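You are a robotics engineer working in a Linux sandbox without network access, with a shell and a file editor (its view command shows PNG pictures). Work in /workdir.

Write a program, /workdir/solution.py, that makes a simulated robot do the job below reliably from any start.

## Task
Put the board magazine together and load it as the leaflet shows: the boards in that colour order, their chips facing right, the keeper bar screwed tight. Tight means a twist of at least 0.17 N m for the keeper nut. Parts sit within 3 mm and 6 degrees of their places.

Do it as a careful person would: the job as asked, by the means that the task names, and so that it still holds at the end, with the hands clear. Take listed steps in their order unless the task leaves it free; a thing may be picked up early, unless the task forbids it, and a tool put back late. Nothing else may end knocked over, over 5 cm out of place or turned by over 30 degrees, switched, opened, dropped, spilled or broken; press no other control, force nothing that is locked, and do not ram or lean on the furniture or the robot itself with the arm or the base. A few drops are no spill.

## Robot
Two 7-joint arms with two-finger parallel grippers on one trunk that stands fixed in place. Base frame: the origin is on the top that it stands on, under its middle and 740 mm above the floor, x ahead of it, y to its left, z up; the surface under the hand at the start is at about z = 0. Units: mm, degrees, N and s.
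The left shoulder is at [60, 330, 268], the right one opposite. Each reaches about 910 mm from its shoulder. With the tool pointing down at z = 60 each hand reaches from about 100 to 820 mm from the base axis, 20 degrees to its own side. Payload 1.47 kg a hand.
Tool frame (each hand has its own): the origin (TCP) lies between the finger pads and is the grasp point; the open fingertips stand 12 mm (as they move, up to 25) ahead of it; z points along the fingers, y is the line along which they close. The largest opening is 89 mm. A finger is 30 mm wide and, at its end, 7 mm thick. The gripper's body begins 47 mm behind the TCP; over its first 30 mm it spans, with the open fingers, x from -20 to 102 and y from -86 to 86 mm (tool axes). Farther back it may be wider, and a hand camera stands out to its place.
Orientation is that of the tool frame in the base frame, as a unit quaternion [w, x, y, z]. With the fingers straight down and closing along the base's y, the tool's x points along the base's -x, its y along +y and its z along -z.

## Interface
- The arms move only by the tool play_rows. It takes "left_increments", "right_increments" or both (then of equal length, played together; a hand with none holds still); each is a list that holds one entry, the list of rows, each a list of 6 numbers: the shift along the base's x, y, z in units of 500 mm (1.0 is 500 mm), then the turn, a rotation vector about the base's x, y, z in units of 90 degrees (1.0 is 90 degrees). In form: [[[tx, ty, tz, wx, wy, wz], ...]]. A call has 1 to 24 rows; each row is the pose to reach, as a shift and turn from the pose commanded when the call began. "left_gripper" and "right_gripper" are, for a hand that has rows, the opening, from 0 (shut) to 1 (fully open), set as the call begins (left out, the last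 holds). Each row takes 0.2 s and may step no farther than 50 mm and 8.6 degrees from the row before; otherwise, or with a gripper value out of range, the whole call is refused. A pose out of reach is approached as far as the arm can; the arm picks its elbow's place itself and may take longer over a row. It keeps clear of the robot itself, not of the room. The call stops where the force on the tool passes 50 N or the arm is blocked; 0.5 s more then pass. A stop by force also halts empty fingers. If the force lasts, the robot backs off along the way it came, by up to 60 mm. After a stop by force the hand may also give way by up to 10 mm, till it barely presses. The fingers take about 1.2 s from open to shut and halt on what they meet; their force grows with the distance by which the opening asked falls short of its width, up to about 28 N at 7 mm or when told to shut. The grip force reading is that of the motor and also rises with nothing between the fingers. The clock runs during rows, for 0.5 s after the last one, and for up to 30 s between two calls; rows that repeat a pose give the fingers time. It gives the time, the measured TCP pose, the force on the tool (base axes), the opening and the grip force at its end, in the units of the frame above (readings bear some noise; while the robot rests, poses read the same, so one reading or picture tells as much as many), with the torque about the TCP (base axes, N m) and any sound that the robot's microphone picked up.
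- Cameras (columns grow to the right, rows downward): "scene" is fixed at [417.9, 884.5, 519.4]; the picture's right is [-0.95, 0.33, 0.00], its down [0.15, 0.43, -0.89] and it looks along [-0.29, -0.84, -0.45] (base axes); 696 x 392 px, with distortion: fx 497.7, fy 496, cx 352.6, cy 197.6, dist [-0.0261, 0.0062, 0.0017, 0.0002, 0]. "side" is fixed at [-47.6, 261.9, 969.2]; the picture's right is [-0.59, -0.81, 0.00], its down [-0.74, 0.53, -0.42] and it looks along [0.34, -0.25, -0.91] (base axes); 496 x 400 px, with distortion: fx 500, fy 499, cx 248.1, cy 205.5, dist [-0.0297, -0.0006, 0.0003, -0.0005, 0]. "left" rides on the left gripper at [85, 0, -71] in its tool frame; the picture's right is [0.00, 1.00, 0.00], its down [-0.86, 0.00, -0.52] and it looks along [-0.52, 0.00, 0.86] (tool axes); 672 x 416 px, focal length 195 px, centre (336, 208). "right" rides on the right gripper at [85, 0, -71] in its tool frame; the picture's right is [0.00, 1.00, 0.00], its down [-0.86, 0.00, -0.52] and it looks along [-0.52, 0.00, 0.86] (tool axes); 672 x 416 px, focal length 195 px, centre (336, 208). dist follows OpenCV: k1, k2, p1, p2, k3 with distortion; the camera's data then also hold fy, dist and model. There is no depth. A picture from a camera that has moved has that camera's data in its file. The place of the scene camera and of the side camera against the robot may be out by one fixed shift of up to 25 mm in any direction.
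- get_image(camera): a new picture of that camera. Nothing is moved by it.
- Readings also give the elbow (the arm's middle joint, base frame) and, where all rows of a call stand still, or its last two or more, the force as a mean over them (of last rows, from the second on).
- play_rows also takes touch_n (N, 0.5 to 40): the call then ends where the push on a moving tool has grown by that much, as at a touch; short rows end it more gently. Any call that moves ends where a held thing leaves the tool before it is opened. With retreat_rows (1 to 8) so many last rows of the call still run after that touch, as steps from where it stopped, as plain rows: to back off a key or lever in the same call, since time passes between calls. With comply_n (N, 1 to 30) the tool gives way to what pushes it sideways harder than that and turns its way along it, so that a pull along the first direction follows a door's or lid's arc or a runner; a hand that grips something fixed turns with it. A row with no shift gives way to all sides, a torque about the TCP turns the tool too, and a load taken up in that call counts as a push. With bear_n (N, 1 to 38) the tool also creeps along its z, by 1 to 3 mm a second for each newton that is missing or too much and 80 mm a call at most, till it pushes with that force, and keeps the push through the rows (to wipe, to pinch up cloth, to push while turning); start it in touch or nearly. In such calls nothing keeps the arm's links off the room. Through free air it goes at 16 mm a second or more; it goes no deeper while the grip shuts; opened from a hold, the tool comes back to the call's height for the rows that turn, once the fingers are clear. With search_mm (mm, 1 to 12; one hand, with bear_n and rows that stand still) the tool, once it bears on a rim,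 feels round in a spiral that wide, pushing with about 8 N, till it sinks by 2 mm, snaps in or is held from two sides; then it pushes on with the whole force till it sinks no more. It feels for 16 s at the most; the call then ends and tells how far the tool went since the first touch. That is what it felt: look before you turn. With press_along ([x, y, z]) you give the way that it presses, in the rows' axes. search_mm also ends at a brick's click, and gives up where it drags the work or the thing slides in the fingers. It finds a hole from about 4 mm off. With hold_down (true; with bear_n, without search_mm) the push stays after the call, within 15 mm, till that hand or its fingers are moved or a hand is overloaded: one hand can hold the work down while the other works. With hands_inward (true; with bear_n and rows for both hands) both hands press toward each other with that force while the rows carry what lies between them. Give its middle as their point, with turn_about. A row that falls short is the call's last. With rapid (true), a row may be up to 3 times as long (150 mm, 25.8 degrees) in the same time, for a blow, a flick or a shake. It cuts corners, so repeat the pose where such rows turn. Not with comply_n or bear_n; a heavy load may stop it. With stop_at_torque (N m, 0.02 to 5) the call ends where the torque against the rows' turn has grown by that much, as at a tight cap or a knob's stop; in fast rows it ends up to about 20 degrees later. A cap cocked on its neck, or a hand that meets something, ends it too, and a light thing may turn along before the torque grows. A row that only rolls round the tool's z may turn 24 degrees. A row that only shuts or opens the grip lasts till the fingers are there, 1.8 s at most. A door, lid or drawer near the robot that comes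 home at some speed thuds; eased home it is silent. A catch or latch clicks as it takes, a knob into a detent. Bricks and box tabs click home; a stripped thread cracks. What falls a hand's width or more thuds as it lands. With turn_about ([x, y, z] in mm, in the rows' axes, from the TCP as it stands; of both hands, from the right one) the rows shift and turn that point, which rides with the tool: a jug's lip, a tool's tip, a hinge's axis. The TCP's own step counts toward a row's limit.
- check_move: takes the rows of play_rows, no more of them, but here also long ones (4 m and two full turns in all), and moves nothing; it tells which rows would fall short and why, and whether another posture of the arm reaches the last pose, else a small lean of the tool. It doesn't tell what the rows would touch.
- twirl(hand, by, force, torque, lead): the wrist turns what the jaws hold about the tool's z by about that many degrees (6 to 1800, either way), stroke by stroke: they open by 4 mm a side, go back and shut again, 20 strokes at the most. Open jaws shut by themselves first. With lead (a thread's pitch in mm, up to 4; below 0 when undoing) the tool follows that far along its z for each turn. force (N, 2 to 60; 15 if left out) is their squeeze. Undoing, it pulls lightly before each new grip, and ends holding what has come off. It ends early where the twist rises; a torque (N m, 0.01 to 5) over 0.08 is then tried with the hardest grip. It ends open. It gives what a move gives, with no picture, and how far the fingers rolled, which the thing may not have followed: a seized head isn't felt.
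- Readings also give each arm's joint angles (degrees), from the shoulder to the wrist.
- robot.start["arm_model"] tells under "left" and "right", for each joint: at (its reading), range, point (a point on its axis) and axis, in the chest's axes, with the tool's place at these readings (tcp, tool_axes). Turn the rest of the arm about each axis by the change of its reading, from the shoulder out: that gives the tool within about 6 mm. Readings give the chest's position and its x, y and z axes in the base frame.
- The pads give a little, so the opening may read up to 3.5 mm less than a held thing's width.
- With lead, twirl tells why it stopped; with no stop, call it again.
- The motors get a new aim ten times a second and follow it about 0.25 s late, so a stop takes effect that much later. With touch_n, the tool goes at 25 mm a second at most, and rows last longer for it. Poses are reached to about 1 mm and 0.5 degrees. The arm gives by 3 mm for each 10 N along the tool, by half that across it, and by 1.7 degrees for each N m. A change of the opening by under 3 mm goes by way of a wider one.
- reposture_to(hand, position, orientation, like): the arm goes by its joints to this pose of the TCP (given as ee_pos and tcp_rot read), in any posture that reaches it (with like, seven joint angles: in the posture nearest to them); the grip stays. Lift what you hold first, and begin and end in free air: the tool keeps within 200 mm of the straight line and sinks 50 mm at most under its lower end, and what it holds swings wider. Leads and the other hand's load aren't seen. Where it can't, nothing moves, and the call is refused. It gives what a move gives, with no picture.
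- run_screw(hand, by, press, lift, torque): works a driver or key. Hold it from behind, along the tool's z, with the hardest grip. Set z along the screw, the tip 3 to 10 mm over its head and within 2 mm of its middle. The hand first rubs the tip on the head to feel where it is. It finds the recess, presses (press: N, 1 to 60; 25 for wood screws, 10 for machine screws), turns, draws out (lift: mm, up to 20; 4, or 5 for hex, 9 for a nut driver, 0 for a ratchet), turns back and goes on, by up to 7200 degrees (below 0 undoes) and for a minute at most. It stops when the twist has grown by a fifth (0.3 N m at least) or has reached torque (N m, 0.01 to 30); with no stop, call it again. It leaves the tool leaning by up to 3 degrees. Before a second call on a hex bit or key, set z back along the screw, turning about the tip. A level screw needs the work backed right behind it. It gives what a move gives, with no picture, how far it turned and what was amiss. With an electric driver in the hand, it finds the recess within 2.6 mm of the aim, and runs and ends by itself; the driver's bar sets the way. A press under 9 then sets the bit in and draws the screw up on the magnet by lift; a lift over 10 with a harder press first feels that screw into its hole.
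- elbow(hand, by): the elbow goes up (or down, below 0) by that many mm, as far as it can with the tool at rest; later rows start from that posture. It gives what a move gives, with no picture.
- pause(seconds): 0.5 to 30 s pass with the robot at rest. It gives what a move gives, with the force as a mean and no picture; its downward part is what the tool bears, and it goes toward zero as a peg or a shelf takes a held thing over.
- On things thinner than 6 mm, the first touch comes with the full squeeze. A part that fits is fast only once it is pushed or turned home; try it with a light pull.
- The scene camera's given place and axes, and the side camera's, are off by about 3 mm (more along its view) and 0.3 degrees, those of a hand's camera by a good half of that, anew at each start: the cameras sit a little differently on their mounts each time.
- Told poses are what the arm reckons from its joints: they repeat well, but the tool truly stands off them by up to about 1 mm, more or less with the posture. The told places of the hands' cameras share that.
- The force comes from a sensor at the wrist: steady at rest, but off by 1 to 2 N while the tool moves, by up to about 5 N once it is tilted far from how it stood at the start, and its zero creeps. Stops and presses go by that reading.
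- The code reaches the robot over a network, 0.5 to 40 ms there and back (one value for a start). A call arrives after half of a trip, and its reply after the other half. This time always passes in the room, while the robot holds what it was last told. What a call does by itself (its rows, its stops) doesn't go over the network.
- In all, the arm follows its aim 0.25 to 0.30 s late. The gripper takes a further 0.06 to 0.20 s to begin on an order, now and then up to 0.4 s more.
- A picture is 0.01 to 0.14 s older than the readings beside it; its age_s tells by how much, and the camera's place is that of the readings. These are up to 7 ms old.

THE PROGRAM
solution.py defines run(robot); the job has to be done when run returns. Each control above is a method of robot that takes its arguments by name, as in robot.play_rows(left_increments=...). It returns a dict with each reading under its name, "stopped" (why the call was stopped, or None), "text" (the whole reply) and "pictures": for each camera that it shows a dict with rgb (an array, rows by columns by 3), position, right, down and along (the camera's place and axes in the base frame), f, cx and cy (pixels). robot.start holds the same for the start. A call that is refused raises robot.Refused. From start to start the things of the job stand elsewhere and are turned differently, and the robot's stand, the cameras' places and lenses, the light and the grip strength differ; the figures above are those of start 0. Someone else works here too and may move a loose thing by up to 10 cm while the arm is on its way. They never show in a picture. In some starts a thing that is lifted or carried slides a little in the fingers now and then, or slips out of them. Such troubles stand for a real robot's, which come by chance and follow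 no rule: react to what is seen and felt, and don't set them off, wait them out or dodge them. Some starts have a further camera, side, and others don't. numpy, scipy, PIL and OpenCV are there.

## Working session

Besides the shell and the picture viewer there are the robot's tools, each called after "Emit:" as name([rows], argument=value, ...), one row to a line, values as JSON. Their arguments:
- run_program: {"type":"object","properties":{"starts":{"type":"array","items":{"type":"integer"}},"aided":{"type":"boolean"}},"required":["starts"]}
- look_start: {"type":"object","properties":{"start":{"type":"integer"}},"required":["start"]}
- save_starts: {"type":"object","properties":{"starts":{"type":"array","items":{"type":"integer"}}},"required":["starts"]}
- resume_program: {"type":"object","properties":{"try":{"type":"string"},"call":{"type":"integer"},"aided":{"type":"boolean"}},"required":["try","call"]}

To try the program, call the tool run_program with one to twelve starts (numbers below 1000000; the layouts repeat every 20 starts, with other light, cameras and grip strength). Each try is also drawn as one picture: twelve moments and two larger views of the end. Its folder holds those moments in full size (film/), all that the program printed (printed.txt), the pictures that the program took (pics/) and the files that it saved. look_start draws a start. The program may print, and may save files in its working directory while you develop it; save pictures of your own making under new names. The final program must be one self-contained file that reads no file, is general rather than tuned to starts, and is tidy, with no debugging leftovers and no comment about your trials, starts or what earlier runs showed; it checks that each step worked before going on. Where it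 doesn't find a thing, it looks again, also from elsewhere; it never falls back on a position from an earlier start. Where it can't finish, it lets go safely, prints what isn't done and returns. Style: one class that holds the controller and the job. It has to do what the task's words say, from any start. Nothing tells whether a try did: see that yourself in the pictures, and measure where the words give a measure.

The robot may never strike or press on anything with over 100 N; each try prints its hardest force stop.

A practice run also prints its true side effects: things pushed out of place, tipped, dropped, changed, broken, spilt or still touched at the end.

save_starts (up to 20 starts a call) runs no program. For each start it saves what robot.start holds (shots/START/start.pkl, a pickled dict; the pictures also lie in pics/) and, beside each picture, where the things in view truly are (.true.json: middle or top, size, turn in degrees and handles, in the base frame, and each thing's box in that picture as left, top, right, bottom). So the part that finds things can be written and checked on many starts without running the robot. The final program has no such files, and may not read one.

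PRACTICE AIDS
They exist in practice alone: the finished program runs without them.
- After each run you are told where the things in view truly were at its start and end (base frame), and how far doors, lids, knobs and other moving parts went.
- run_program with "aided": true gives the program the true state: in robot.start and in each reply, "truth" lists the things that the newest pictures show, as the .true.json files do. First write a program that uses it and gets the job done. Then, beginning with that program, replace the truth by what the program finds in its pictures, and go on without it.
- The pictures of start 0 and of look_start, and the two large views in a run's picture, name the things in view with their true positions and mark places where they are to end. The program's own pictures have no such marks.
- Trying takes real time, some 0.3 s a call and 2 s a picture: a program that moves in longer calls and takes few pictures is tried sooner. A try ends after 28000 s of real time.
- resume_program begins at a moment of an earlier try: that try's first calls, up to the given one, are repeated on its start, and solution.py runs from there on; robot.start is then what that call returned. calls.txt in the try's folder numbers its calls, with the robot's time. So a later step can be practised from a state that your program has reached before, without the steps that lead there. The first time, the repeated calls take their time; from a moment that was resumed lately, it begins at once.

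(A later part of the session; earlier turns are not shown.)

Emit:
run_program(starts=[121,123,125,127,128,130,131,133,136,137,138,139])

```text
start 121: the program ran to its end; ended at 1265 s after 493 calls; force stops 0; side effects: none; picture: runs/022_start121/film.png
truly, at the start (base frame, mm): grooved wall middle [394.0, 120.0, 44.0], turned -90.0 degrees; grooved wall middle [366.0, 120.0, 44.0], turned 90.0 degrees; green finished board middle [360.0, 396.0, 52.0], turned 0.0 degrees; green finished board middle [280.0, -84.0, 52.0], turned 0.0 degrees; blue finished board middle [360.0, -164.0, 52.0], turned 0.0 degrees; red finished board middle [280.0, 316.0, 52.0], turned 0.0 degrees; green finished board middle [280.0, -164.0, 52.0], turned 0.0 degrees; blue finished board middle [280.0, 396.0, 52.0], turned 0.0 degrees; blue finished board middle [360.0, 316.0, 52.0], turned 0.0 degrees; red finished board middle [360.0, -84.0, 52.0], turned 0.0 degrees; end plate middle [198.0, 345.0, 30.0], turned -90.0 degrees; end plate middle [198.0, -105.0, 30.0], turned -90.0 degrees; keeper bar middle [322.0, 120.0, 20.0], turned -90.0 degrees; keeper nut middle [34.0, 207.0, 7.0], turned -114.0 degrees; keeper nut middle [152.0, -248.0, 7.0], turned 1.0 degrees; board magazine leaflet middle [539.0, 98.0, 133.0], turned -87.0 degrees
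truly, at the end (base frame, mm): grooved wall middle [271.0, 120.0, 50.0], turned -90.0 degrees; grooved wall middle [197.0, 120.0, 50.0], turned 90.0 degrees; green finished board middle [234.0, 107.0, 72.0], turned 0.0 degrees; green finished board middle [234.0, 195.0, 72.0], turned 0.0 degrees; blue finished board middle [234.0, 151.0, 72.0], turned 0.0 degrees; red finished board middle [234.0, 41.0, 72.0], turned 0.0 degrees; green finished board middle [234.0, 173.0, 72.0], turned 0.0 degrees; blue finished board middle [234.0, 85.0, 72.0], turned 0.0 degrees; blue finished board middle [234.0, 63.0, 72.0], turned 0.0 degrees; red finished board middle [234.0, 129.0, 72.0], turned 0.0 degrees; end plate middle [234.0, 215.0, 64.0], turned -180.0 degrees; end plate middle [234.0, 25.0, 64.0], turned 0.0 degrees; keeper bar middle [234.0, 120.0, 121.0], turned -90.0 degrees; keeper nut middle [234.0, 244.0, 132.0], turned -143.0 degrees; keeper nut middle [234.0, -4.0, 132.0], turned -177.0 degrees
the leaflet shows green, green, blue, red, green, blue, blue, red
the left arm did not get there: it fell short; trying again
the magazine is built, loaded and screwed tight

start 123: the program ran to its end; ended at 1511 s after 574 calls; force stops 0; side effects: none; picture: runs/022_start123/film.png
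truly, at the start (base frame, mm): grooved wall middle [394.0, 20.0, 44.0], turned -90.0 degrees; grooved wall middle [366.0, 20.0, 44.0], turned 90.0 degrees; green finished board middle [360.0, 296.0, 52.0], turned 0.0 degrees; green finished board middle [280.0, -184.0, 52.0], turned 0.0 degrees; blue finished board middle [360.0, -264.0, 52.0], turned 0.0 degrees; red finished board middle [280.0, 216.0, 52.0], turned 0.0 degrees; green finished board middle [280.0, -264.0, 52.0], turned 0.0 degrees; blue finished board middle [280.0, 296.0, 52.0], turned 0.0 degrees; blue finished board middle [360.0, 216.0, 52.0], turned 0.0 degrees; red finished board middle [360.0, -184.0, 52.0], turned 0.0 degrees; end plate middle [198.0, 245.0, 30.0], turned -90.0 degrees; end plate middle [198.0, -205.0, 30.0], turned -90.0 degrees; keeper bar middle [322.0, 20.0, 20.0], turned -90.0 degrees; keeper nut middle [346.0, 349.0, 15.0], turned -52.0 degrees; keeper nut middle [459.0, -249.0, 7.0], turned -135.0 degrees; board magazine leaflet middle [564.0, 51.0, 133.0], turned -89.0 degrees
truly, at the end (base frame, mm): grooved wall middle [271.0, 20.0, 50.0], turned -90.0 degrees; grooved wall middle [197.0, 20.0, 50.0], turned 90.0 degrees; green finished board middle [234.0, 7.0, 72.0], turned 0.0 degrees; green finished board middle [234.0, 95.0, 72.0], turned 0.0 degrees; blue finished board middle [233.0, 51.0, 72.0], turned 0.0 degrees; red finished board middle [234.0, -59.0, 72.0], turned 0.0 degrees; green finished board middle [233.0, 73.0, 72.0], turned 0.0 degrees; blue finished board middle [234.0, -15.0, 72.0], turned 0.0 degrees; blue finished board middle [234.0, -37.0, 72.0], turned 0.0 degrees; red finished board middle [234.0, 29.0, 72.0], turned 0.0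 degrees; end plate middle [234.0, 115.0, 64.0], turned -180.0 degrees; end plate middle [234.0, -75.0, 64.0], turned 0.0 degrees; keeper bar middle [233.0, 20.0, 121.0], turned -90.0 degrees; keeper nut middle [234.0, 144.0, 132.0], turned -143.0 degrees; keeper nut middle [234.0, -104.0, 132.0], turned 171.0 degrees
the leaflet shows green, green, blue, red, green, blue, blue, red
the board slipped out; trying again
the right arm did not get there: it fell short; trying again
the magazine is built, loaded and screwed tight

start 125: the program ran to its end; ended at 1315 s after 490 calls; force stops 0; side effects: none; picture: runs/022_start125/film.png
truly, at the start (base frame, mm): grooved wall middle [444.0, 70.0, 44.0], turned -90.0 degrees; grooved wall middle [416.0, 70.0, 44.0], turned 90.0 degrees; green finished board middle [410.0, 346.0, 52.0], turned 0.0 degrees; green finished board middle [330.0, -134.0, 52.0], turned 0.0 degrees; blue finished board middle [410.0, -214.0, 52.0], turned 0.0 degrees; red finished board middle [330.0, 266.0, 52.0], turned 0.0 degrees; green finished board middle [330.0, -214.0, 52.0], turned 0.0 degrees; blue finished board middle [330.0, 346.0, 52.0], turned 0.0 degrees; blue finished board middle [410.0, 266.0, 52.0], turned 0.0 degrees; red finished board middle [410.0, -134.0, 52.0], turned 0.0 degrees; end plate middle [248.0, 295.0, 30.0], turned -90.0 degrees; end plate middle [248.0, -155.0, 30.0], turned -90.0 degrees; keeper bar middle [372.0, 70.0, 20.0], turned -90.0 degrees; keeper nut middle [135.0, 59.0, 7.0], turned -1.0 degrees; keeper nut middle [38.0, -127.0, 7.0], turned -157.0 degrees; board magazine leaflet middle [596.0, 99.0, 133.0], turned -87.0 degrees
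truly, at the end (base frame, mm): grooved wall middle [321.0, 70.0, 50.0], turned -90.0 degrees; grooved wall middle [247.0, 70.0, 50.0], turned 90.0 degrees; green finished board middle [284.0, 57.0, 72.0], turned 0.0 degrees; green finished board middle [284.0, 145.0, 72.0], turned 0.0 degrees; blue finished board middle [284.0, 101.0, 72.0], turned 0.0 degrees; red finished board middle [283.0, -9.0, 72.0], turned 0.0 degrees; green finished board middle [284.0, 123.0, 72.0], turned 0.0 degrees; blue finished board middle [283.0, 35.0, 72.0], turned 0.0 degrees; blue finished board middle [284.0, 13.0, 72.0], turned 0.0 degrees; red finished board middle [284.0, 79.0, 72.0], turned 0.0 degrees; end plate middle [284.0, 165.0, 64.0], turned 180.0 degrees; end plate middle [283.0, -25.0, 64.0], turned 0.0 degrees; keeper bar middle [284.0, 70.0, 121.0], turned -90.0 degrees; keeper nut middle [284.0, 194.0, 132.0], turned -35.0 degrees; keeper nut middle [284.0, -54.0, 132.0], turned 33.0 degrees
the leaflet shows green, green, blue, red, green, blue, blue, red
the left hand has no free way; trying again
the left hand has no free way; trying again
the magazine is built, loaded and screwed tight

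start 127: the program ran to its end; ended at 1274 s after 475 calls; force stops 0; side effects: none; picture: runs/022_start127/film.png
truly, at the start (base frame, mm): grooved wall middle [394.0, 170.0, 44.0], turned -90.0 degrees; grooved wall middle [366.0, 170.0, 44.0], turned 90.0 degrees; green finished board middle [360.0, 446.0, 52.0], turned 0.0 degrees; green finished board middle [280.0, -34.0, 52.0], turned 0.0 degrees; blue finished board middle [360.0, -114.0, 52.0], turned 0.0 degrees; red finished board middle [280.0, 366.0, 52.0], turned 0.0 degrees; green finished board middle [280.0, -114.0, 52.0], turned 0.0 degrees; blue finished board middle [280.0, 446.0, 52.0], turned 0.0 degrees; blue finished board middle [360.0, 366.0, 52.0], turned 0.0 degrees; red finished board middle [360.0, -34.0, 52.0], turned 0.0 degrees; end plate middle [198.0, 395.0, 30.0], turned -90.0 degrees; end plate middle [198.0, -55.0, 30.0], turned -90.0 degrees; keeper bar middle [322.0, 170.0, 20.0], turned -90.0 degrees; keeper nut middle [235.0, 512.0, 15.0], turned -152.0 degrees; keeper nut middle [79.0, -234.0, 7.0], turned -135.0 degrees; board magazine leaflet middle [551.0, 133.0, 133.0], turned -93.0 degrees
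truly, at the end (base frame, mm): grooved wall middle [270.0, 170.0, 50.0], turned -90.0 degrees; grooved wall middle [197.0, 170.0, 50.0], turned 90.0 degrees; green finished board middle [234.0, 157.0, 72.0], turned 0.0 degrees; green finished board middle [233.0, 245.0, 72.0], turned 0.0 degrees; blue finished board middle [234.0, 201.0, 72.0], turned 0.0 degrees; red finished board middle [234.0, 91.0, 72.0], turned 0.0 degrees; green finished board middle [234.0, 223.0, 72.0], turned 0.0 degrees; blue finished board middle [233.0, 135.0, 72.0], turned 0.0 degrees; blue finished board middle [233.0, 113.0, 72.0], turned 0.0 degrees; red finished board middle [233.0, 179.0, 72.0], turned 0.0 degrees; end plate middle [234.0, 265.0, 64.0], turned -180.0 degrees; end plate middle [234.0, 75.0, 64.0], turned 0.0 degrees; keeper bar middle [233.0, 170.0, 121.0], turned -90.0 degrees; keeper nut middle [233.0, 294.0, 132.0], turned 125.0 degrees; keeper nut middle [234.0, 46.0, 132.0], turned 116.0 degrees
the leaflet shows green, green, blue, red, green, blue, blue, red
the left arm did not get there: it fell short; trying again
the left arm did not get there: it fell short; trying again
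the magazine is built, loaded and screwed tight

start 128: the program ran to its end; ended at 1164 s after 464 calls; force stops 0; side effects: none; picture: runs/022_start128/film.png
truly, at the start (base frame, mm): grooved wall middle [394.0, 120.0, 44.0], turned -90.0 degrees; grooved wall middle [366.0, 120.0, 44.0], turned 90.0 degrees; green finished board middle [360.0, 396.0, 52.0], turned 0.0 degrees; green finished board middle [280.0, -84.0, 52.0], turned 0.0 degrees; blue finished board middle [360.0, -164.0, 52.0], turned 0.0 degrees; red finished board middle [280.0, 316.0, 52.0], turned 0.0 degrees; green finished board middle [280.0, -164.0, 52.0], turned 0.0 degrees; blue finished board middle [280.0, 396.0, 52.0], turned 0.0 degrees; blue finished board middle [360.0, 316.0, 52.0], turned 0.0 degrees; red finished board middle [360.0, -84.0, 52.0], turned 0.0 degrees; end plate middle [198.0, 345.0, 30.0], turned -90.0 degrees; end plate middle [198.0, -105.0, 30.0], turned -90.0 degrees; keeper bar middle [322.0, 120.0, 20.0], turned -90.0 degrees; keeper nut middle [282.0, 524.0, 7.0], turned 108.0 degrees; keeper nut middle [151.0, -66.0, 7.0], turned -158.0 degrees; board magazine leaflet middle [552.0, 83.0, 133.0], turned -88.0 degrees
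truly, at the end (base frame, mm): grooved wall middle [271.0, 120.0, 50.0], turned -90.0 degrees; grooved wall middle [197.0, 120.0, 50.0], turned 90.0 degrees; green finished board middle [234.0, 107.0, 72.0], turned 0.0 degrees; green finished board middle [233.0, 195.0, 72.0], turned 0.0 degrees; blue finished board middle [234.0, 151.0, 72.0], turned 0.0 degrees; red finished board middle [234.0, 41.0, 72.0], turned 0.0 degrees; green finished board middle [234.0, 173.0, 72.0], turned 0.0 degrees; blue finished board middle [234.0, 85.0, 72.0], turned 0.0 degrees; blue finished board middle [234.0, 63.0, 72.0], turned 0.0 degrees; red finished board middle [234.0, 129.0, 72.0], turned 0.0 degrees; end plate middle [234.0, 215.0, 64.0], turned 180.0 degrees; end plate middle [234.0, 25.0, 64.0], turned 0.0 degrees; keeper bar middle [233.0, 120.0, 121.0], turned -90.0 degrees; keeper nut middle [234.0, 244.0, 132.0], turned 29.0 degrees; keeper nut middle [234.0, -4.0, 132.0], turned 156.0 degrees
the leaflet shows green, green, blue, red, green, blue, blue, red
the magazine is built, loaded and screwed tight

start 130: the program ran to its end; ended at 1241 s after 481 calls; force stops 0; side effects: none; picture: runs/022_start130/film.png
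truly, at the start (base frame, mm): grooved wall middle [394.0, 120.0, 44.0], turned -90.0 degrees; grooved wall middle [366.0, 120.0, 44.0], turned 90.0 degrees; green finished board middle [360.0, 396.0, 52.0], turned 0.0 degrees; green finished board middle [280.0, -84.0, 52.0], turned 0.0 degrees; blue finished board middle [360.0, -164.0, 52.0], turned 0.0 degrees; red finished board middle [280.0, 316.0, 52.0], turned 0.0 degrees; green finished board middle [280.0, -164.0, 52.0], turned 0.0 degrees; blue finished board middle [280.0, 396.0, 52.0], turned 0.0 degrees; blue finished board middle [360.0, 316.0, 52.0], turned 0.0 degrees; red finished board middle [360.0, -84.0, 52.0], turned 0.0 degrees; end plate middle [198.0, 345.0, 30.0], turned -90.0 degrees; end plate middle [198.0, -105.0, 30.0], turned -90.0 degrees; keeper bar middle [322.0, 120.0, 20.0], turned -90.0 degrees; keeper nut middle [382.0, 442.0, 15.0], turned 123.0 degrees; keeper nut middle [403.0, -27.0, 15.0], turned 59.0 degrees; board magazine leaflet middle [558.0, 191.0, 133.0], turned -92.0 degrees
truly, at the end (base frame, mm): grooved wall middle [271.0, 120.0, 50.0], turned -90.0 degrees; grooved wall middle [197.0, 120.0, 50.0], turned 90.0 degrees; green finished board middle [234.0, 107.0, 72.0], turned 0.0 degrees; green finished board middle [234.0, 195.0, 72.0], turned 0.0 degrees; blue finished board middle [234.0, 151.0, 72.0], turned 0.0 degrees; red finished board middle [234.0, 41.0, 72.0], turned 0.0 degrees; green finished board middle [234.0, 173.0, 72.0], turned 0.0 degrees; blue finished board middle [235.0, 85.0, 72.0], turned 0.0 degrees; blue finished board middle [234.0, 63.0, 72.0], turned 0.0 degrees; red finished board middle [234.0, 129.0, 72.0], turned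 0.0 degrees; end plate middle [234.0, 215.0, 64.0], turned 180.0 degrees; end plate middle [234.0, 25.0, 64.0], turned 0.0 degrees; keeper bar middle [234.0, 120.0, 121.0], turned -90.0 degrees; keeper nut middle [234.0, 244.0, 132.0], turned 37.0 degrees; keeper nut middle [234.0, -4.0, 132.0], turned 69.0 degrees
the leaflet shows green, green, blue, red, green, blue, blue, red
the magazine is built, loaded and screwed tight

start 131: the program ran to its end; ended at 1169 s after 455 calls; force stops 0; side effects: none; picture: runs/022_start131/film.png
truly, at the start (base frame, mm): grooved wall middle [444.0, 120.0, 44.0], turned -90.0 degrees; grooved wall middle [416.0, 120.0, 44.0], turned 90.0 degrees; green finished board middle [410.0, 396.0, 52.0], turned 0.0 degrees; green finished board middle [330.0, -84.0, 52.0], turned 0.0 degrees; blue finished board middle [410.0, -164.0, 52.0], turned 0.0 degrees; red finished board middle [330.0, 316.0, 52.0], turned 0.0 degrees; green finished board middle [330.0, -164.0, 52.0], turned 0.0 degrees; blue finished board middle [330.0, 396.0, 52.0], turned 0.0 degrees; blue finished board middle [410.0, 316.0, 52.0], turned 0.0 degrees; red finished board middle [410.0, -84.0, 52.0], turned 0.0 degrees; end plate middle [248.0, 345.0, 30.0], turned -90.0 degrees; end plate middle [248.0, -105.0, 30.0], turned -90.0 degrees; keeper bar middle [372.0, 120.0, 20.0], turned -90.0 degrees; keeper nut middle [553.0, 373.0, 7.0], turned 87.0 degrees; keeper nut middle [176.0, -14.0, 7.0], turned -128.0 degrees; board magazine leaflet middle [615.0, 77.0, 133.0], turned -90.0 degrees
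truly, at the end (base frame, mm): grooved wall middle [321.0, 120.0, 50.0], turned -90.0 degrees; grooved wall middle [247.0, 120.0, 50.0], turned 90.0 degrees; green finished board middle [284.0, 107.0, 72.0], turned 0.0 degrees; green finished board middle [284.0, 195.0, 72.0], turned 0.0 degrees; blue finished board middle [284.0, 151.0, 72.0], turned 0.0 degrees; red finished board middle [284.0, 41.0, 72.0], turned 0.0 degrees; green finished board middle [284.0, 173.0, 72.0], turned 0.0 degrees; blue finished board middle [284.0, 85.0, 72.0], turned 0.0 degrees; blue finished board middle [283.0, 63.0, 72.0], turned 0.0 degrees; red finished board middle [284.0, 129.0, 72.0], turned 0.0 degrees; end plate middle [284.0, 215.0, 64.0], turned 180.0 degrees; end plate middle [284.0, 25.0, 64.0], turned 0.0 degrees; keeper bar middle [284.0, 120.0, 121.0], turned -90.0 degrees; keeper nut middle [284.0, 244.0, 132.0], turned 27.0 degrees; keeper nut middle [284.0, -4.0, 132.0], turned 170.0 degrees
the leaflet shows green, green, blue, red, green, blue, blue, red
the magazine is built, loaded and screwed tight

start 133: the program ran to its end; ended at 1299 s after 502 calls; force stops 0; side effects: none; picture: runs/022_start133/film.png
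truly, at the start (base frame, mm): grooved wall middle [394.0, 120.0, 44.0], turned -90.0 degrees; grooved wall middle [366.0, 120.0, 44.0], turned 90.0 degrees; green finished board middle [360.0, 396.0, 52.0], turned 0.0 degrees; green finished board middle [280.0, -84.0, 52.0], turned 0.0 degrees; blue finished board middle [360.0, -164.0, 52.0], turned 0.0 degrees; red finished board middle [280.0, 316.0, 52.0], turned 0.0 degrees; green finished board middle [280.0, -164.0, 52.0], turned 0.0 degrees; blue finished board middle [280.0, 396.0, 52.0], turned 0.0 degrees; blue finished board middle [360.0, 316.0, 52.0], turned 0.0 degrees; red finished board middle [360.0, -84.0, 52.0], turned 0.0 degrees; end plate middle [198.0, 345.0, 30.0], turned -90.0 degrees; end plate middle [198.0, -105.0, 30.0], turned -90.0 degrees; keeper bar middle [322.0, 120.0, 20.0], turned -90.0 degrees; keeper nut middle [150.0, 461.0, 7.0], turned 84.0 degrees; keeper nut middle [214.0, -296.0, 7.0], turned -152.0 degrees; board magazine leaflet middle [555.0, 61.0, 133.0], turned -87.0 degrees
truly, at the end (base frame, mm): grooved wall middle [271.0, 120.0, 50.0], turned -90.0 degrees; grooved wall middle [197.0, 120.0, 50.0], turned 90.0 degrees; green finished board middle [234.0, 107.0, 72.0], turned 0.0 degrees; green finished board middle [233.0, 195.0, 72.0], turned 0.0 degrees; blue finished board middle [234.0, 151.0, 72.0], turned 0.0 degrees; red finished board middle [234.0, 41.0, 72.0], turned 0.0 degrees; green finished board middle [234.0, 173.0, 72.0], turned 0.0 degrees; blue finished board middle [233.0, 85.0, 72.0], turned 0.0 degrees; blue finished board middle [233.0, 63.0, 72.0], turned 0.0 degrees; red finished board middle [233.0, 129.0, 72.0], turned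 0.0 degrees; end plate middle [234.0, 215.0, 64.0], turned 180.0 degrees; end plate middle [234.0, 25.0, 64.0], turned 0.0 degrees; keeper bar middle [233.0, 120.0, 121.0], turned -90.0 degrees; keeper nut middle [234.0, 244.0, 132.0], turned -3.0 degrees; keeper nut middle [234.0, -4.0, 132.0], turned -98.0 degrees
the leaflet shows green, green, blue, red, green, blue, blue, red
the left arm did not get there: it fell short; trying again
the magazine is built, loaded and screwed tight

start 136: the program ran to its end; ended at 1407 s after 532 calls; force stops 0; side effects: none; picture: runs/022_start136/film.png
truly, at the start (base frame, mm): grooved wall middle [444.0, 170.0, 44.0], turned -90.0 degrees; grooved wall middle [416.0, 170.0, 44.0], turned 90.0 degrees; green finished board middle [410.0, 446.0, 52.0], turned 0.0 degrees; green finished board middle [330.0, -34.0, 52.0], turned 0.0 degrees; blue finished board middle [410.0, -114.0, 52.0], turned 0.0 degrees; red finished board middle [330.0, 366.0, 52.0], turned 0.0 degrees; green finished board middle [330.0, -114.0, 52.0], turned 0.0 degrees; blue finished board middle [330.0, 446.0, 52.0], turned 0.0 degrees; blue finished board middle [410.0, 366.0, 52.0], turned 0.0 degrees; red finished board middle [410.0, -34.0, 52.0], turned 0.0 degrees; end plate middle [248.0, 395.0, 30.0], turned -90.0 degrees; end plate middle [248.0, -55.0, 30.0], turned -90.0 degrees; keeper bar middle [372.0, 170.0, 20.0], turned -90.0 degrees; keeper nut middle [218.0, 442.0, 15.0], turned 86.0 degrees; keeper nut middle [93.0, 87.0, 7.0], turned 150.0 degrees; board magazine leaflet middle [595.0, 135.0, 133.0], turned -87.0 degrees
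truly, at the end (base frame, mm): grooved wall middle [321.0, 170.0, 50.0], turned -90.0 degrees; grooved wall middle [247.0, 170.0, 50.0], turned 90.0 degrees; green finished board middle [284.0, 157.0, 72.0], turned 0.0 degrees; green finished board middle [284.0, 245.0, 72.0], turned 0.0 degrees; blue finished board middle [284.0, 201.0, 72.0], turned 0.0 degrees; red finished board middle [283.0, 91.0, 72.0], turned 0.0 degrees; green finished board middle [284.0, 223.0, 72.0], turned 0.0 degrees; blue finished board middle [283.0, 135.0, 72.0], turned 0.0 degrees; blue finished board middle [284.0, 113.0, 72.0], turned 0.0 degrees; red finished board middle [284.0, 179.0, 72.0], turned 0.0 degrees; end plate middle [284.0, 265.0, 64.0], turned -180.0 degrees; end plate middle [284.0, 75.0, 64.0], turned 0.0 degrees; keeper bar middle [284.0, 170.0, 121.0], turned -90.0 degrees; keeper nut middle [284.0, 294.0, 132.0], turned 25.0 degrees; keeper nut middle [284.0, 46.0, 132.0], turned 71.0 degrees
the leaflet shows green, green, blue, red, green, blue, blue, red
the keeper bar slipped out; trying again
the keeper nut is not where it was; trying again
the fingers did not get hold of the keeper nut; trying again
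the magazine is built, loaded and screwed tight

start 137: the program ran to its end; ended at 1176 s after 458 calls; force stops 0; side effects: none; picture: runs/022_start137/film.png
truly, at the start (base frame, mm): grooved wall middle [444.0, 170.0, 44.0], turned -90.0 degrees; grooved wall middle [416.0, 170.0, 44.0], turned 90.0 degrees; green finished board middle [410.0, 446.0, 52.0], turned 0.0 degrees; green finished board middle [330.0, -34.0, 52.0], turned 0.0 degrees; blue finished board middle [410.0, -114.0, 52.0], turned 0.0 degrees; red finished board middle [330.0, 366.0, 52.0], turned 0.0 degrees; green finished board middle [330.0, -114.0, 52.0], turned 0.0 degrees; blue finished board middle [330.0, 446.0, 52.0], turned 0.0 degrees; blue finished board middle [410.0, 366.0, 52.0], turned 0.0 degrees; red finished board middle [410.0, -34.0, 52.0], turned 0.0 degrees; end plate middle [248.0, 395.0, 30.0], turned -90.0 degrees; end plate middle [248.0, -55.0, 30.0], turned -90.0 degrees; keeper bar middle [372.0, 170.0, 20.0], turned -90.0 degrees; keeper nut middle [147.0, 451.0, 7.0], turned 105.0 degrees; keeper nut middle [106.0, 83.0, 7.0], turned -20.0 degrees; board magazine leaflet middle [595.0, 149.0, 133.0], turned -85.0 degrees
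truly, at the end (base frame, mm): grooved wall middle [321.0, 170.0, 50.0], turned -90.0 degrees; grooved wall middle [247.0, 170.0, 50.0], turned 90.0 degrees; green finished board middle [284.0, 157.0, 72.0], turned 0.0 degrees; green finished board middle [284.0, 245.0, 72.0], turned 0.0 degrees; blue finished board middle [284.0, 201.0, 72.0], turned 0.0 degrees; red finished board middle [284.0, 91.0, 72.0], turned 0.0 degrees; green finished board middle [283.0, 223.0, 72.0], turned 0.0 degrees; blue finished board middle [284.0, 135.0, 72.0], turned 0.0 degrees; blue finished board middle [284.0, 113.0, 72.0], turned 0.0 degrees; red finished board middle [284.0, 179.0, 72.0], turned 0.0 degrees; end plate middle [284.0, 265.0, 64.0], turned 180.0 degrees; end plate middle [284.0, 76.0, 64.0], turned 0.0 degrees; keeper bar middle [284.0, 170.0, 121.0], turned -90.0 degrees; keeper nut middle [284.0, 294.0, 132.0], turned 8.0 degrees; keeper nut middle [284.0, 46.0, 132.0], turned -77.0 degrees
the leaflet shows green, green, blue, red, green, blue, blue, red
the magazine is built, loaded and screwed tight

start 138: the program ran to its end; ended at 1366 s after 523 calls; force stops 0; side effects: none; picture: runs/022_start138/film.png
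truly, at the start (base frame, mm): grooved wall middle [394.0, 120.0, 44.0], turned -90.0 degrees; grooved wall middle [366.0, 120.0, 44.0], turned 90.0 degrees; green finished board middle [360.0, 396.0, 52.0], turned 0.0 degrees; green finished board middle [280.0, -84.0, 52.0], turned 0.0 degrees; blue finished board middle [360.0, -164.0, 52.0], turned 0.0 degrees; red finished board middle [280.0, 316.0, 52.0], turned 0.0 degrees; green finished board middle [280.0, -164.0, 52.0], turned 0.0 degrees; blue finished board middle [280.0, 396.0, 52.0], turned 0.0 degrees; blue finished board middle [360.0, 316.0, 52.0], turned 0.0 degrees; red finished board middle [360.0, -84.0, 52.0], turned 0.0 degrees; end plate middle [198.0, 345.0, 30.0], turned -90.0 degrees; end plate middle [198.0, -105.0, 30.0], turned -90.0 degrees; keeper bar middle [322.0, 120.0, 20.0], turned -90.0 degrees; keeper nut middle [97.0, 195.0, 7.0], turned -152.0 degrees; keeper nut middle [265.0, -207.0, 15.0], turned 37.0 degrees; board magazine leaflet middle [556.0, 155.0, 133.0], turned -87.0 degrees
truly, at the end (base frame, mm): grooved wall middle [271.0, 120.0, 50.0], turned -90.0 degrees; grooved wall middle [197.0, 120.0, 50.0], turned 90.0 degrees; green finished board middle [234.0, 107.0, 72.0], turned 0.0 degrees; green finished board middle [234.0, 195.0, 72.0], turned 0.0 degrees; blue finished board middle [234.0, 151.0, 72.0], turned 0.0 degrees; red finished board middle [234.0, 41.0, 72.0], turned 0.0 degrees; green finished board middle [234.0, 173.0, 72.0], turned 0.0 degrees; blue finished board middle [233.0, 85.0, 72.0], turned 0.0 degrees; blue finished board middle [234.0, 63.0, 72.0], turned 0.0 degrees; red finished board middle [234.0, 129.0, 72.0], turned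 0.0 degrees; end plate middle [234.0, 215.0, 64.0], turned 180.0 degrees; end plate middle [234.0, 26.0, 64.0], turned 180.0 degrees; keeper bar middle [234.0, 120.0, 121.0], turned -90.0 degrees; keeper nut middle [234.0, 244.0, 132.0], turned -179.0 degrees; keeper nut middle [234.0, -4.0, 132.0], turned 3.0 degrees
the leaflet shows green, green, blue, red, green, blue, blue, red
the end plate slipped out; trying again
the magazine is built, loaded and screwed tight

start 139: the program ran to its end; ended at 1334 s after 503 calls; force stops 0; side effects: none; picture: runs/022_start139/film.png
truly, at the start (base frame, mm): grooved wall middle [394.0, 120.0, 44.0], turned -90.0 degrees; grooved wall middle [366.0, 120.0, 44.0], turned 90.0 degrees; green finished board middle [360.0, 396.0, 52.0], turned 0.0 degrees; green finished board middle [280.0, -84.0, 52.0], turned 0.0 degrees; blue finished board middle [360.0, -164.0, 52.0], turned 0.0 degrees; red finished board middle [280.0, 316.0, 52.0], turned 0.0 degrees; green finished board middle [280.0, -164.0, 52.0], turned 0.0 degrees; blue finished board middle [280.0, 396.0, 52.0], turned 0.0 degrees; blue finished board middle [360.0, 316.0, 52.0], turned 0.0 degrees; red finished board middle [360.0, -84.0, 52.0], turned 0.0 degrees; end plate middle [198.0, 345.0, 30.0], turned -90.0 degrees; end plate middle [198.0, -105.0, 30.0], turned -90.0 degrees; keeper bar middle [322.0, 120.0, 20.0], turned -90.0 degrees; keeper nut middle [262.0, 534.0, 7.0], turned -137.0 degrees; keeper nut middle [278.0, -290.0, 7.0], turned -41.0 degrees; board magazine leaflet middle [550.0, 85.0, 133.0], turned -90.0 degrees
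truly, at the end (base frame, mm): grooved wall middle [271.0, 120.0, 50.0], turned -90.0 degrees; grooved wall middle [197.0, 120.0, 50.0], turned 90.0 degrees; green finished board middle [234.0, 107.0, 72.0], turned 0.0 degrees; green finished board middle [234.0, 195.0, 72.0], turned 0.0 degrees; blue finished board middle [234.0, 151.0, 72.0], turned 0.0 degrees; red finished board middle [234.0, 41.0, 72.0], turned 0.0 degrees; green finished board middle [234.0, 173.0, 72.0], turned 0.0 degrees; blue finished board middle [234.0, 85.0, 72.0], turned 0.0 degrees; blue finished board middle [234.0, 63.0, 72.0], turned 0.0 degrees; red finished board middle [234.0, 129.0, 72.0], turned 0.0 degrees; end plate middle [234.0, 215.0, 64.0], turned -180.0 degrees; end plate middle [234.0, 25.0, 64.0], turned 0.0 degrees; keeper bar middle [234.0, 120.0, 121.0], turned -90.0 degrees; keeper nut middle [234.0, 244.0, 132.0], turned 137.0 degrees; keeper nut middle [234.0, -4.0, 132.0], turned -13.0 degrees
the leaflet shows green, green, blue, red, green, blue, blue, red
the wall slipped out; trying again
the magazine is built, loaded and screwed tight
```

```bash
cd /workdir && cat lg.sh mis.sh debug_tail.py && ls runs/022_start121 && grep -n "fell short\|no free way\|!!" runs/022_start1*/log.txt | cut -c1-200
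```

```text
#!/bin/bash
# lg.sh file from to [regex-exclude]
awk -v a=${2:-0} -v b=${3:-1e9} '$1>=a && $1<=b' $1 | grep -Ev "${4:-elbow|  look|park}" | sed -E 's/F \[0, 0, 0\] //; s/ +/ /g; s/\[ /[/g; s/ \]/]/g' | cut -c1-${W:-190}
#!/bin/bash
# mis.sh run "regex" before after : log round each mishap
for f in runs/$1*/log.txt; do grep -E "!! .*($2)" $f | awk '{print int($1)}' | while read T; do echo "== $f $T"; W=${W:-165} ./lg.sh $f $((T-$3)) $((T+$4)) "${5:-park| repos|  look}"; done; done


# ---- development only: logging
import pickle, time, traceback
np.set_printoptions(precision=1, suppress=True, linewidth=200)
_LOG = open(globals().get('LOGNAME', 'log.txt'), 'w')
_VIEWS = []
_B = [None]
def _log(*a): print(f"{_B[0].reading['t']:7.1f} {time.process_time():5.0f}", *a, file=_LOG, flush=True)
def _name(it): return it.kind.name.split()[-1] + str([i for i, p in enumerate(_B[0].parts) if p is it][0])
def _p(T): return None if T is None else untwist(T)
def _wrap(name, before=None, after=None):
    inner = getattr(MagazineBuilder, name)
    def outer(self, *a, **k):
        _B[0] = self
        if before: before(self, *a, **k)
        try: r = inner(self, *a, **k)
        except (InterruptedError, RuntimeError) as e:
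            if not getattr(e, 'logged', 0): _log('!!', name, e); e.logged = 1
            raise
        if after: after(self, r, *a, **k)
        return r
    setattr(MagazineBuilder, name, outer)
def _after_call(self, r, control, **k):
    h = k.get('hand') or ('left' if 'left_increments' in k else 'right'); R = self.reading
    o = {x: v for x, v in k.items() if 'increments' not in x and x not in ('hand', 'press_along', 'position', 'orientation', 'like') and 'gripper' not in x}
    if r or o or control[0] == 'r' or length(R[h + '_contact_force']) > 3 or h + '_gripper' in k:
        _log('   ', h[0], control[:5], o or '', self.tool(h)[:3, 3], 'F', R[h + '_contact_force'], 'op', R[h + '_opening'], [round(j) for j in R[h + '_joint angles']], r[:110], R.get('fingers rolled', ''))
_wrap('call', after=_after_call)
def _after_look(self, v, hand):
    _VIEWS.append(dict(t=self.reading['t'], hand=hand, rgb=v.raw, told=v.told, pose=v.pose, robot=v.robot, focal=v.focal, centre=v.centre, leaflet=self.leaflet,
                       parts=[(p.kind.name, getattr(p, 'colour', None), p.pose, p.hand) for p in self.parts], truth=v.truth, kit=self.kit[hand]))
    _log('  look', len(_VIEWS) - 1, hand[0], v.matched, v.pose[:3, 3], 'kit', np.array2string(_p(self.kit[hand]), precision=2))
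_wrap('look', after=_after_look)
_mv = make_view
def make_view(picture):
    v = _mv(picture); v.raw = picture['rgb']; v.truth = None; return v
_fp = fit_pose
def fit_pose(views, solids, others, guess, spread, pivot=None, spacing=2.0):
    pose, seen = _fp(views, solids, others, guess, spread, pivot, spacing)
    caller = traceback.extract_stack(limit=2)[0].name
    if (caller == 'inspect' or traceback.extract_stack(limit=3)[0].name == 'check_hold' and caller == '<genexpr>') or (caller == 'register' and seen < 0.7):
        _log('  fit', caller, len(views), round(seen, 2), 'moved', _p(inverse(guess) @ pose), 'at', _p(pose))
    return pose, seen
_lk = ranked_fits
def ranked_fits(views, solids, known, guesses, spread, pivot=None):
    R = _lk(views, solids, known, guesses, spread, pivot)
    for r in R[:1 + (len(R) > 2)]: _log('  likeliest', len(views), len(guesses), _p(r[0]), 'lean', round(lean_of(r[0])), round(r[1], 2), round(r[2]))
    return R
_cal = calibrate
def calibrate(views):
    m = _cal(views); _log('mount', np.array2string(_p(m), precision=2), [np.array2string(_p(v.told @ m @ inverse(v.pose)), precision=2) for v in views]); return m
_wrap('install', before=lambda s, it: _log('INSTALL', _name(it), getattr(it, 'colour', ''), 'goal', _p(it.goal)), after=lambda s, r, it: _log('HOME', _name(it), error_of(it)[0], round(error_of(it)[1], 1)))
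_wrap('take', before=lambda s, it, p: _log('take', _name(it), p.hand, 'cost', round(p.cost, 1), 'op', p.opening, 'w', p.grasp.width, 'tip', moved(p.grasp.pose, (0, 0, fingertip(p.grasp.width))), 'z', (it.pose @ p.grasp.pose)[:3, 2] * 10, 'x', (it.pose @ p.grasp.pose)[:3, 0] * 10))
_wrap('lower', before=lambda s, it, goal, drop: _log('lower drop', drop, 'hold change', _p(it.grasp.pose @ it.hold)), after=lambda s, r, it, goal, drop: _log('lowered', r, step_between(goal, it.pose)))
_wrap('drag', before=lambda s, it, p: _log('DRAG', _name(it), p.hand, round(p.cost, 1), 'way', p.way, 'tool', p.tool[:3, 3], p.tool[:3, 2] * 10, p.tool[:3, 0] * 10))
_wrap('drift_of_walls', after=lambda s, r, v: _log('!! drift', _p(r)) if length(untwist(r)) > .1 else 0)
for _n in ('locate', 'hand_over', 'tighten', 'lay_down', 'press_home'): _wrap(_n, before=lambda s, it, n=_n: _log(n.upper(), _name(it)), after=lambda s, r, it, n=_n: _log(n, 'gave', r, _p(it.pose)))
_wrap('park', before=lambda s, h: _log('park', h))
_wrap('read_racks', after=lambda s, r, v: _log('racks', [b.colour for b in s.boards], s.order))
def run(robot):
    b = _B[0] = MagazineBuilder(robot)
    try: b.do_job()
    finally:
        for v in _VIEWS: v['rgb'] = cv2.imencode('.jpg', v['rgb'], [cv2.IMWRITE_JPEG_QUALITY, 97, cv2.IMWRITE_JPEG_SAMPLING_FACTOR, 0x111111])[1]
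        pickle.dump(_VIEWS, open(globals().get('VIEWNAME', 'views.pkl'), 'wb'))
def _why(self, r, hand, goal, opening):
    if r is not None: return
    final = self.reach(hand, goal)
    if final is None: return _log('  noroute: goal out of reach', hand, _p(goal))
    A = self.surroundings(hand); O = joined(A.things, A.robot); out = []
    for J in (self.joints(hand), final):
        B = self.body(hand, J)[2:]; gaps = np.array([[clearance(B[i:i+1], O[j:j+1], 20) for j in range(len(O))] for i in range(len(B))])
        i, j = np.unravel_index(gaps.argmin(), gaps.shape)
        out += [J.round(), 'room', round(self.room(hand, J, A, 30, opening), 1), 'piece', i, 'vs', O['paint'][j], O['box'][j, :3, 3], gaps.min().round(1), '|']
    _log('  noroute', hand, 'from', self.tool(hand)[:3, 3], 'to', goal[:3, 3], *out)
_wrap('route', after=_why)
_be = best_by_edges
def best_by_edges(views, solids, known, guesses, spread, pivot):
    F = [fit_pose(views, solids, known, g, spread, pivot) for g in guesses]; S = [edge_score(views, placed(f[0], solids), known) for f in F]
    k = int(np.argmax(S)); _log('  edges', len(views), k, np.round(S).astype(int), _p(F[k][0]), 'lean', round(lean_of(F[k][0])), round(F[k][1], 2)); return F[k]
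_mvi = MagazineBuilder.move
def _move(self, hand, *poses, **k):
    try: return _mvi(self, hand, *poses, **k)
    except InterruptedError as e:
        if 'did not get' in str(e): _log('!! move', e, 'goal', _p(poses[-1]), 'at', _p(self.tool(hand)), self.joints(hand).round(), self.joints(OTHER[hand]).round(), self.reading['text'][:200].replace('\n', ' ')); e.logged = 1
        raise
MagazineBuilder.move = _move
for _n in ('put_in', 'travel'): _wrap(_n)
calls.txt
film
film.png
log.txt
pics
printed.txt
solution.py
views.pkl
runs/022_start121/log.txt:559: 1015.5   107 !! move the left arm did not get there: it fell short goal [ -82.1 -368.    88.   167.2   66.7    0. ] at [ -82.5 -367.6  116.6 -167.   -66.7   -0. ] [ 89. 
runs/022_start123/log.txt:327:  504.9    56 !! call the board slipped out
runs/022_start123/log.txt:352:  576.2    65 !! move the right arm did not get there: it fell short goal [-53.4 174.1 215.1 -90.  155.9   0. ] at [ -52.4  175.6  187.8  -72.6 -164.6    0.5] [ 59.  16. 
runs/022_start125/log.txt:543:  952.8   108 !! travel the left hand has no free way
runs/022_start125/log.txt:549:  952.8   139 !! travel the left hand has no free way
runs/022_start127/log.txt:516:  968.8    94 !! move the left arm did not get there: it fell short goal [-130.2 -404.8   64.1 -163.9  -43.9   36.3] at [-117.6 -399.6   67.3 -163.9  -44.3   36.8] [ 44. 
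runs/022_start127/log.txt:521:  971.5    94 !! move the left arm did not get there: it fell short goal [-130.2 -404.8   64.1 -163.9  -43.9   36.3] at [-118.  -399.7   66.9 -164.   -44.4   37. ] [74. 3
runs/022_start133/log.txt:533:  967.5    85 !! move the left arm did not get there: it fell short goal [ -20.6 -392.    63.7  113.4 -113.4   25.1] at [ -34.4 -419.    63.3  150.1  -69.4    3.9] [63. 3
runs/022_start136/log.txt:415:  629.0    68 !! call the keeper bar slipped out
runs/022_start136/log.txt:554:  969.0    91 !! take the keeper nut is not where it was
runs/022_start136/log.txt:588: 1030.3   105 !! take the fingers did not get hold of the keeper nut
runs/022_start138/log.txt:144:  227.8    30 !! call the end plate slipped out
runs/022_start139/log.txt:48:   89.3    17 !! call the wall slipped out
```

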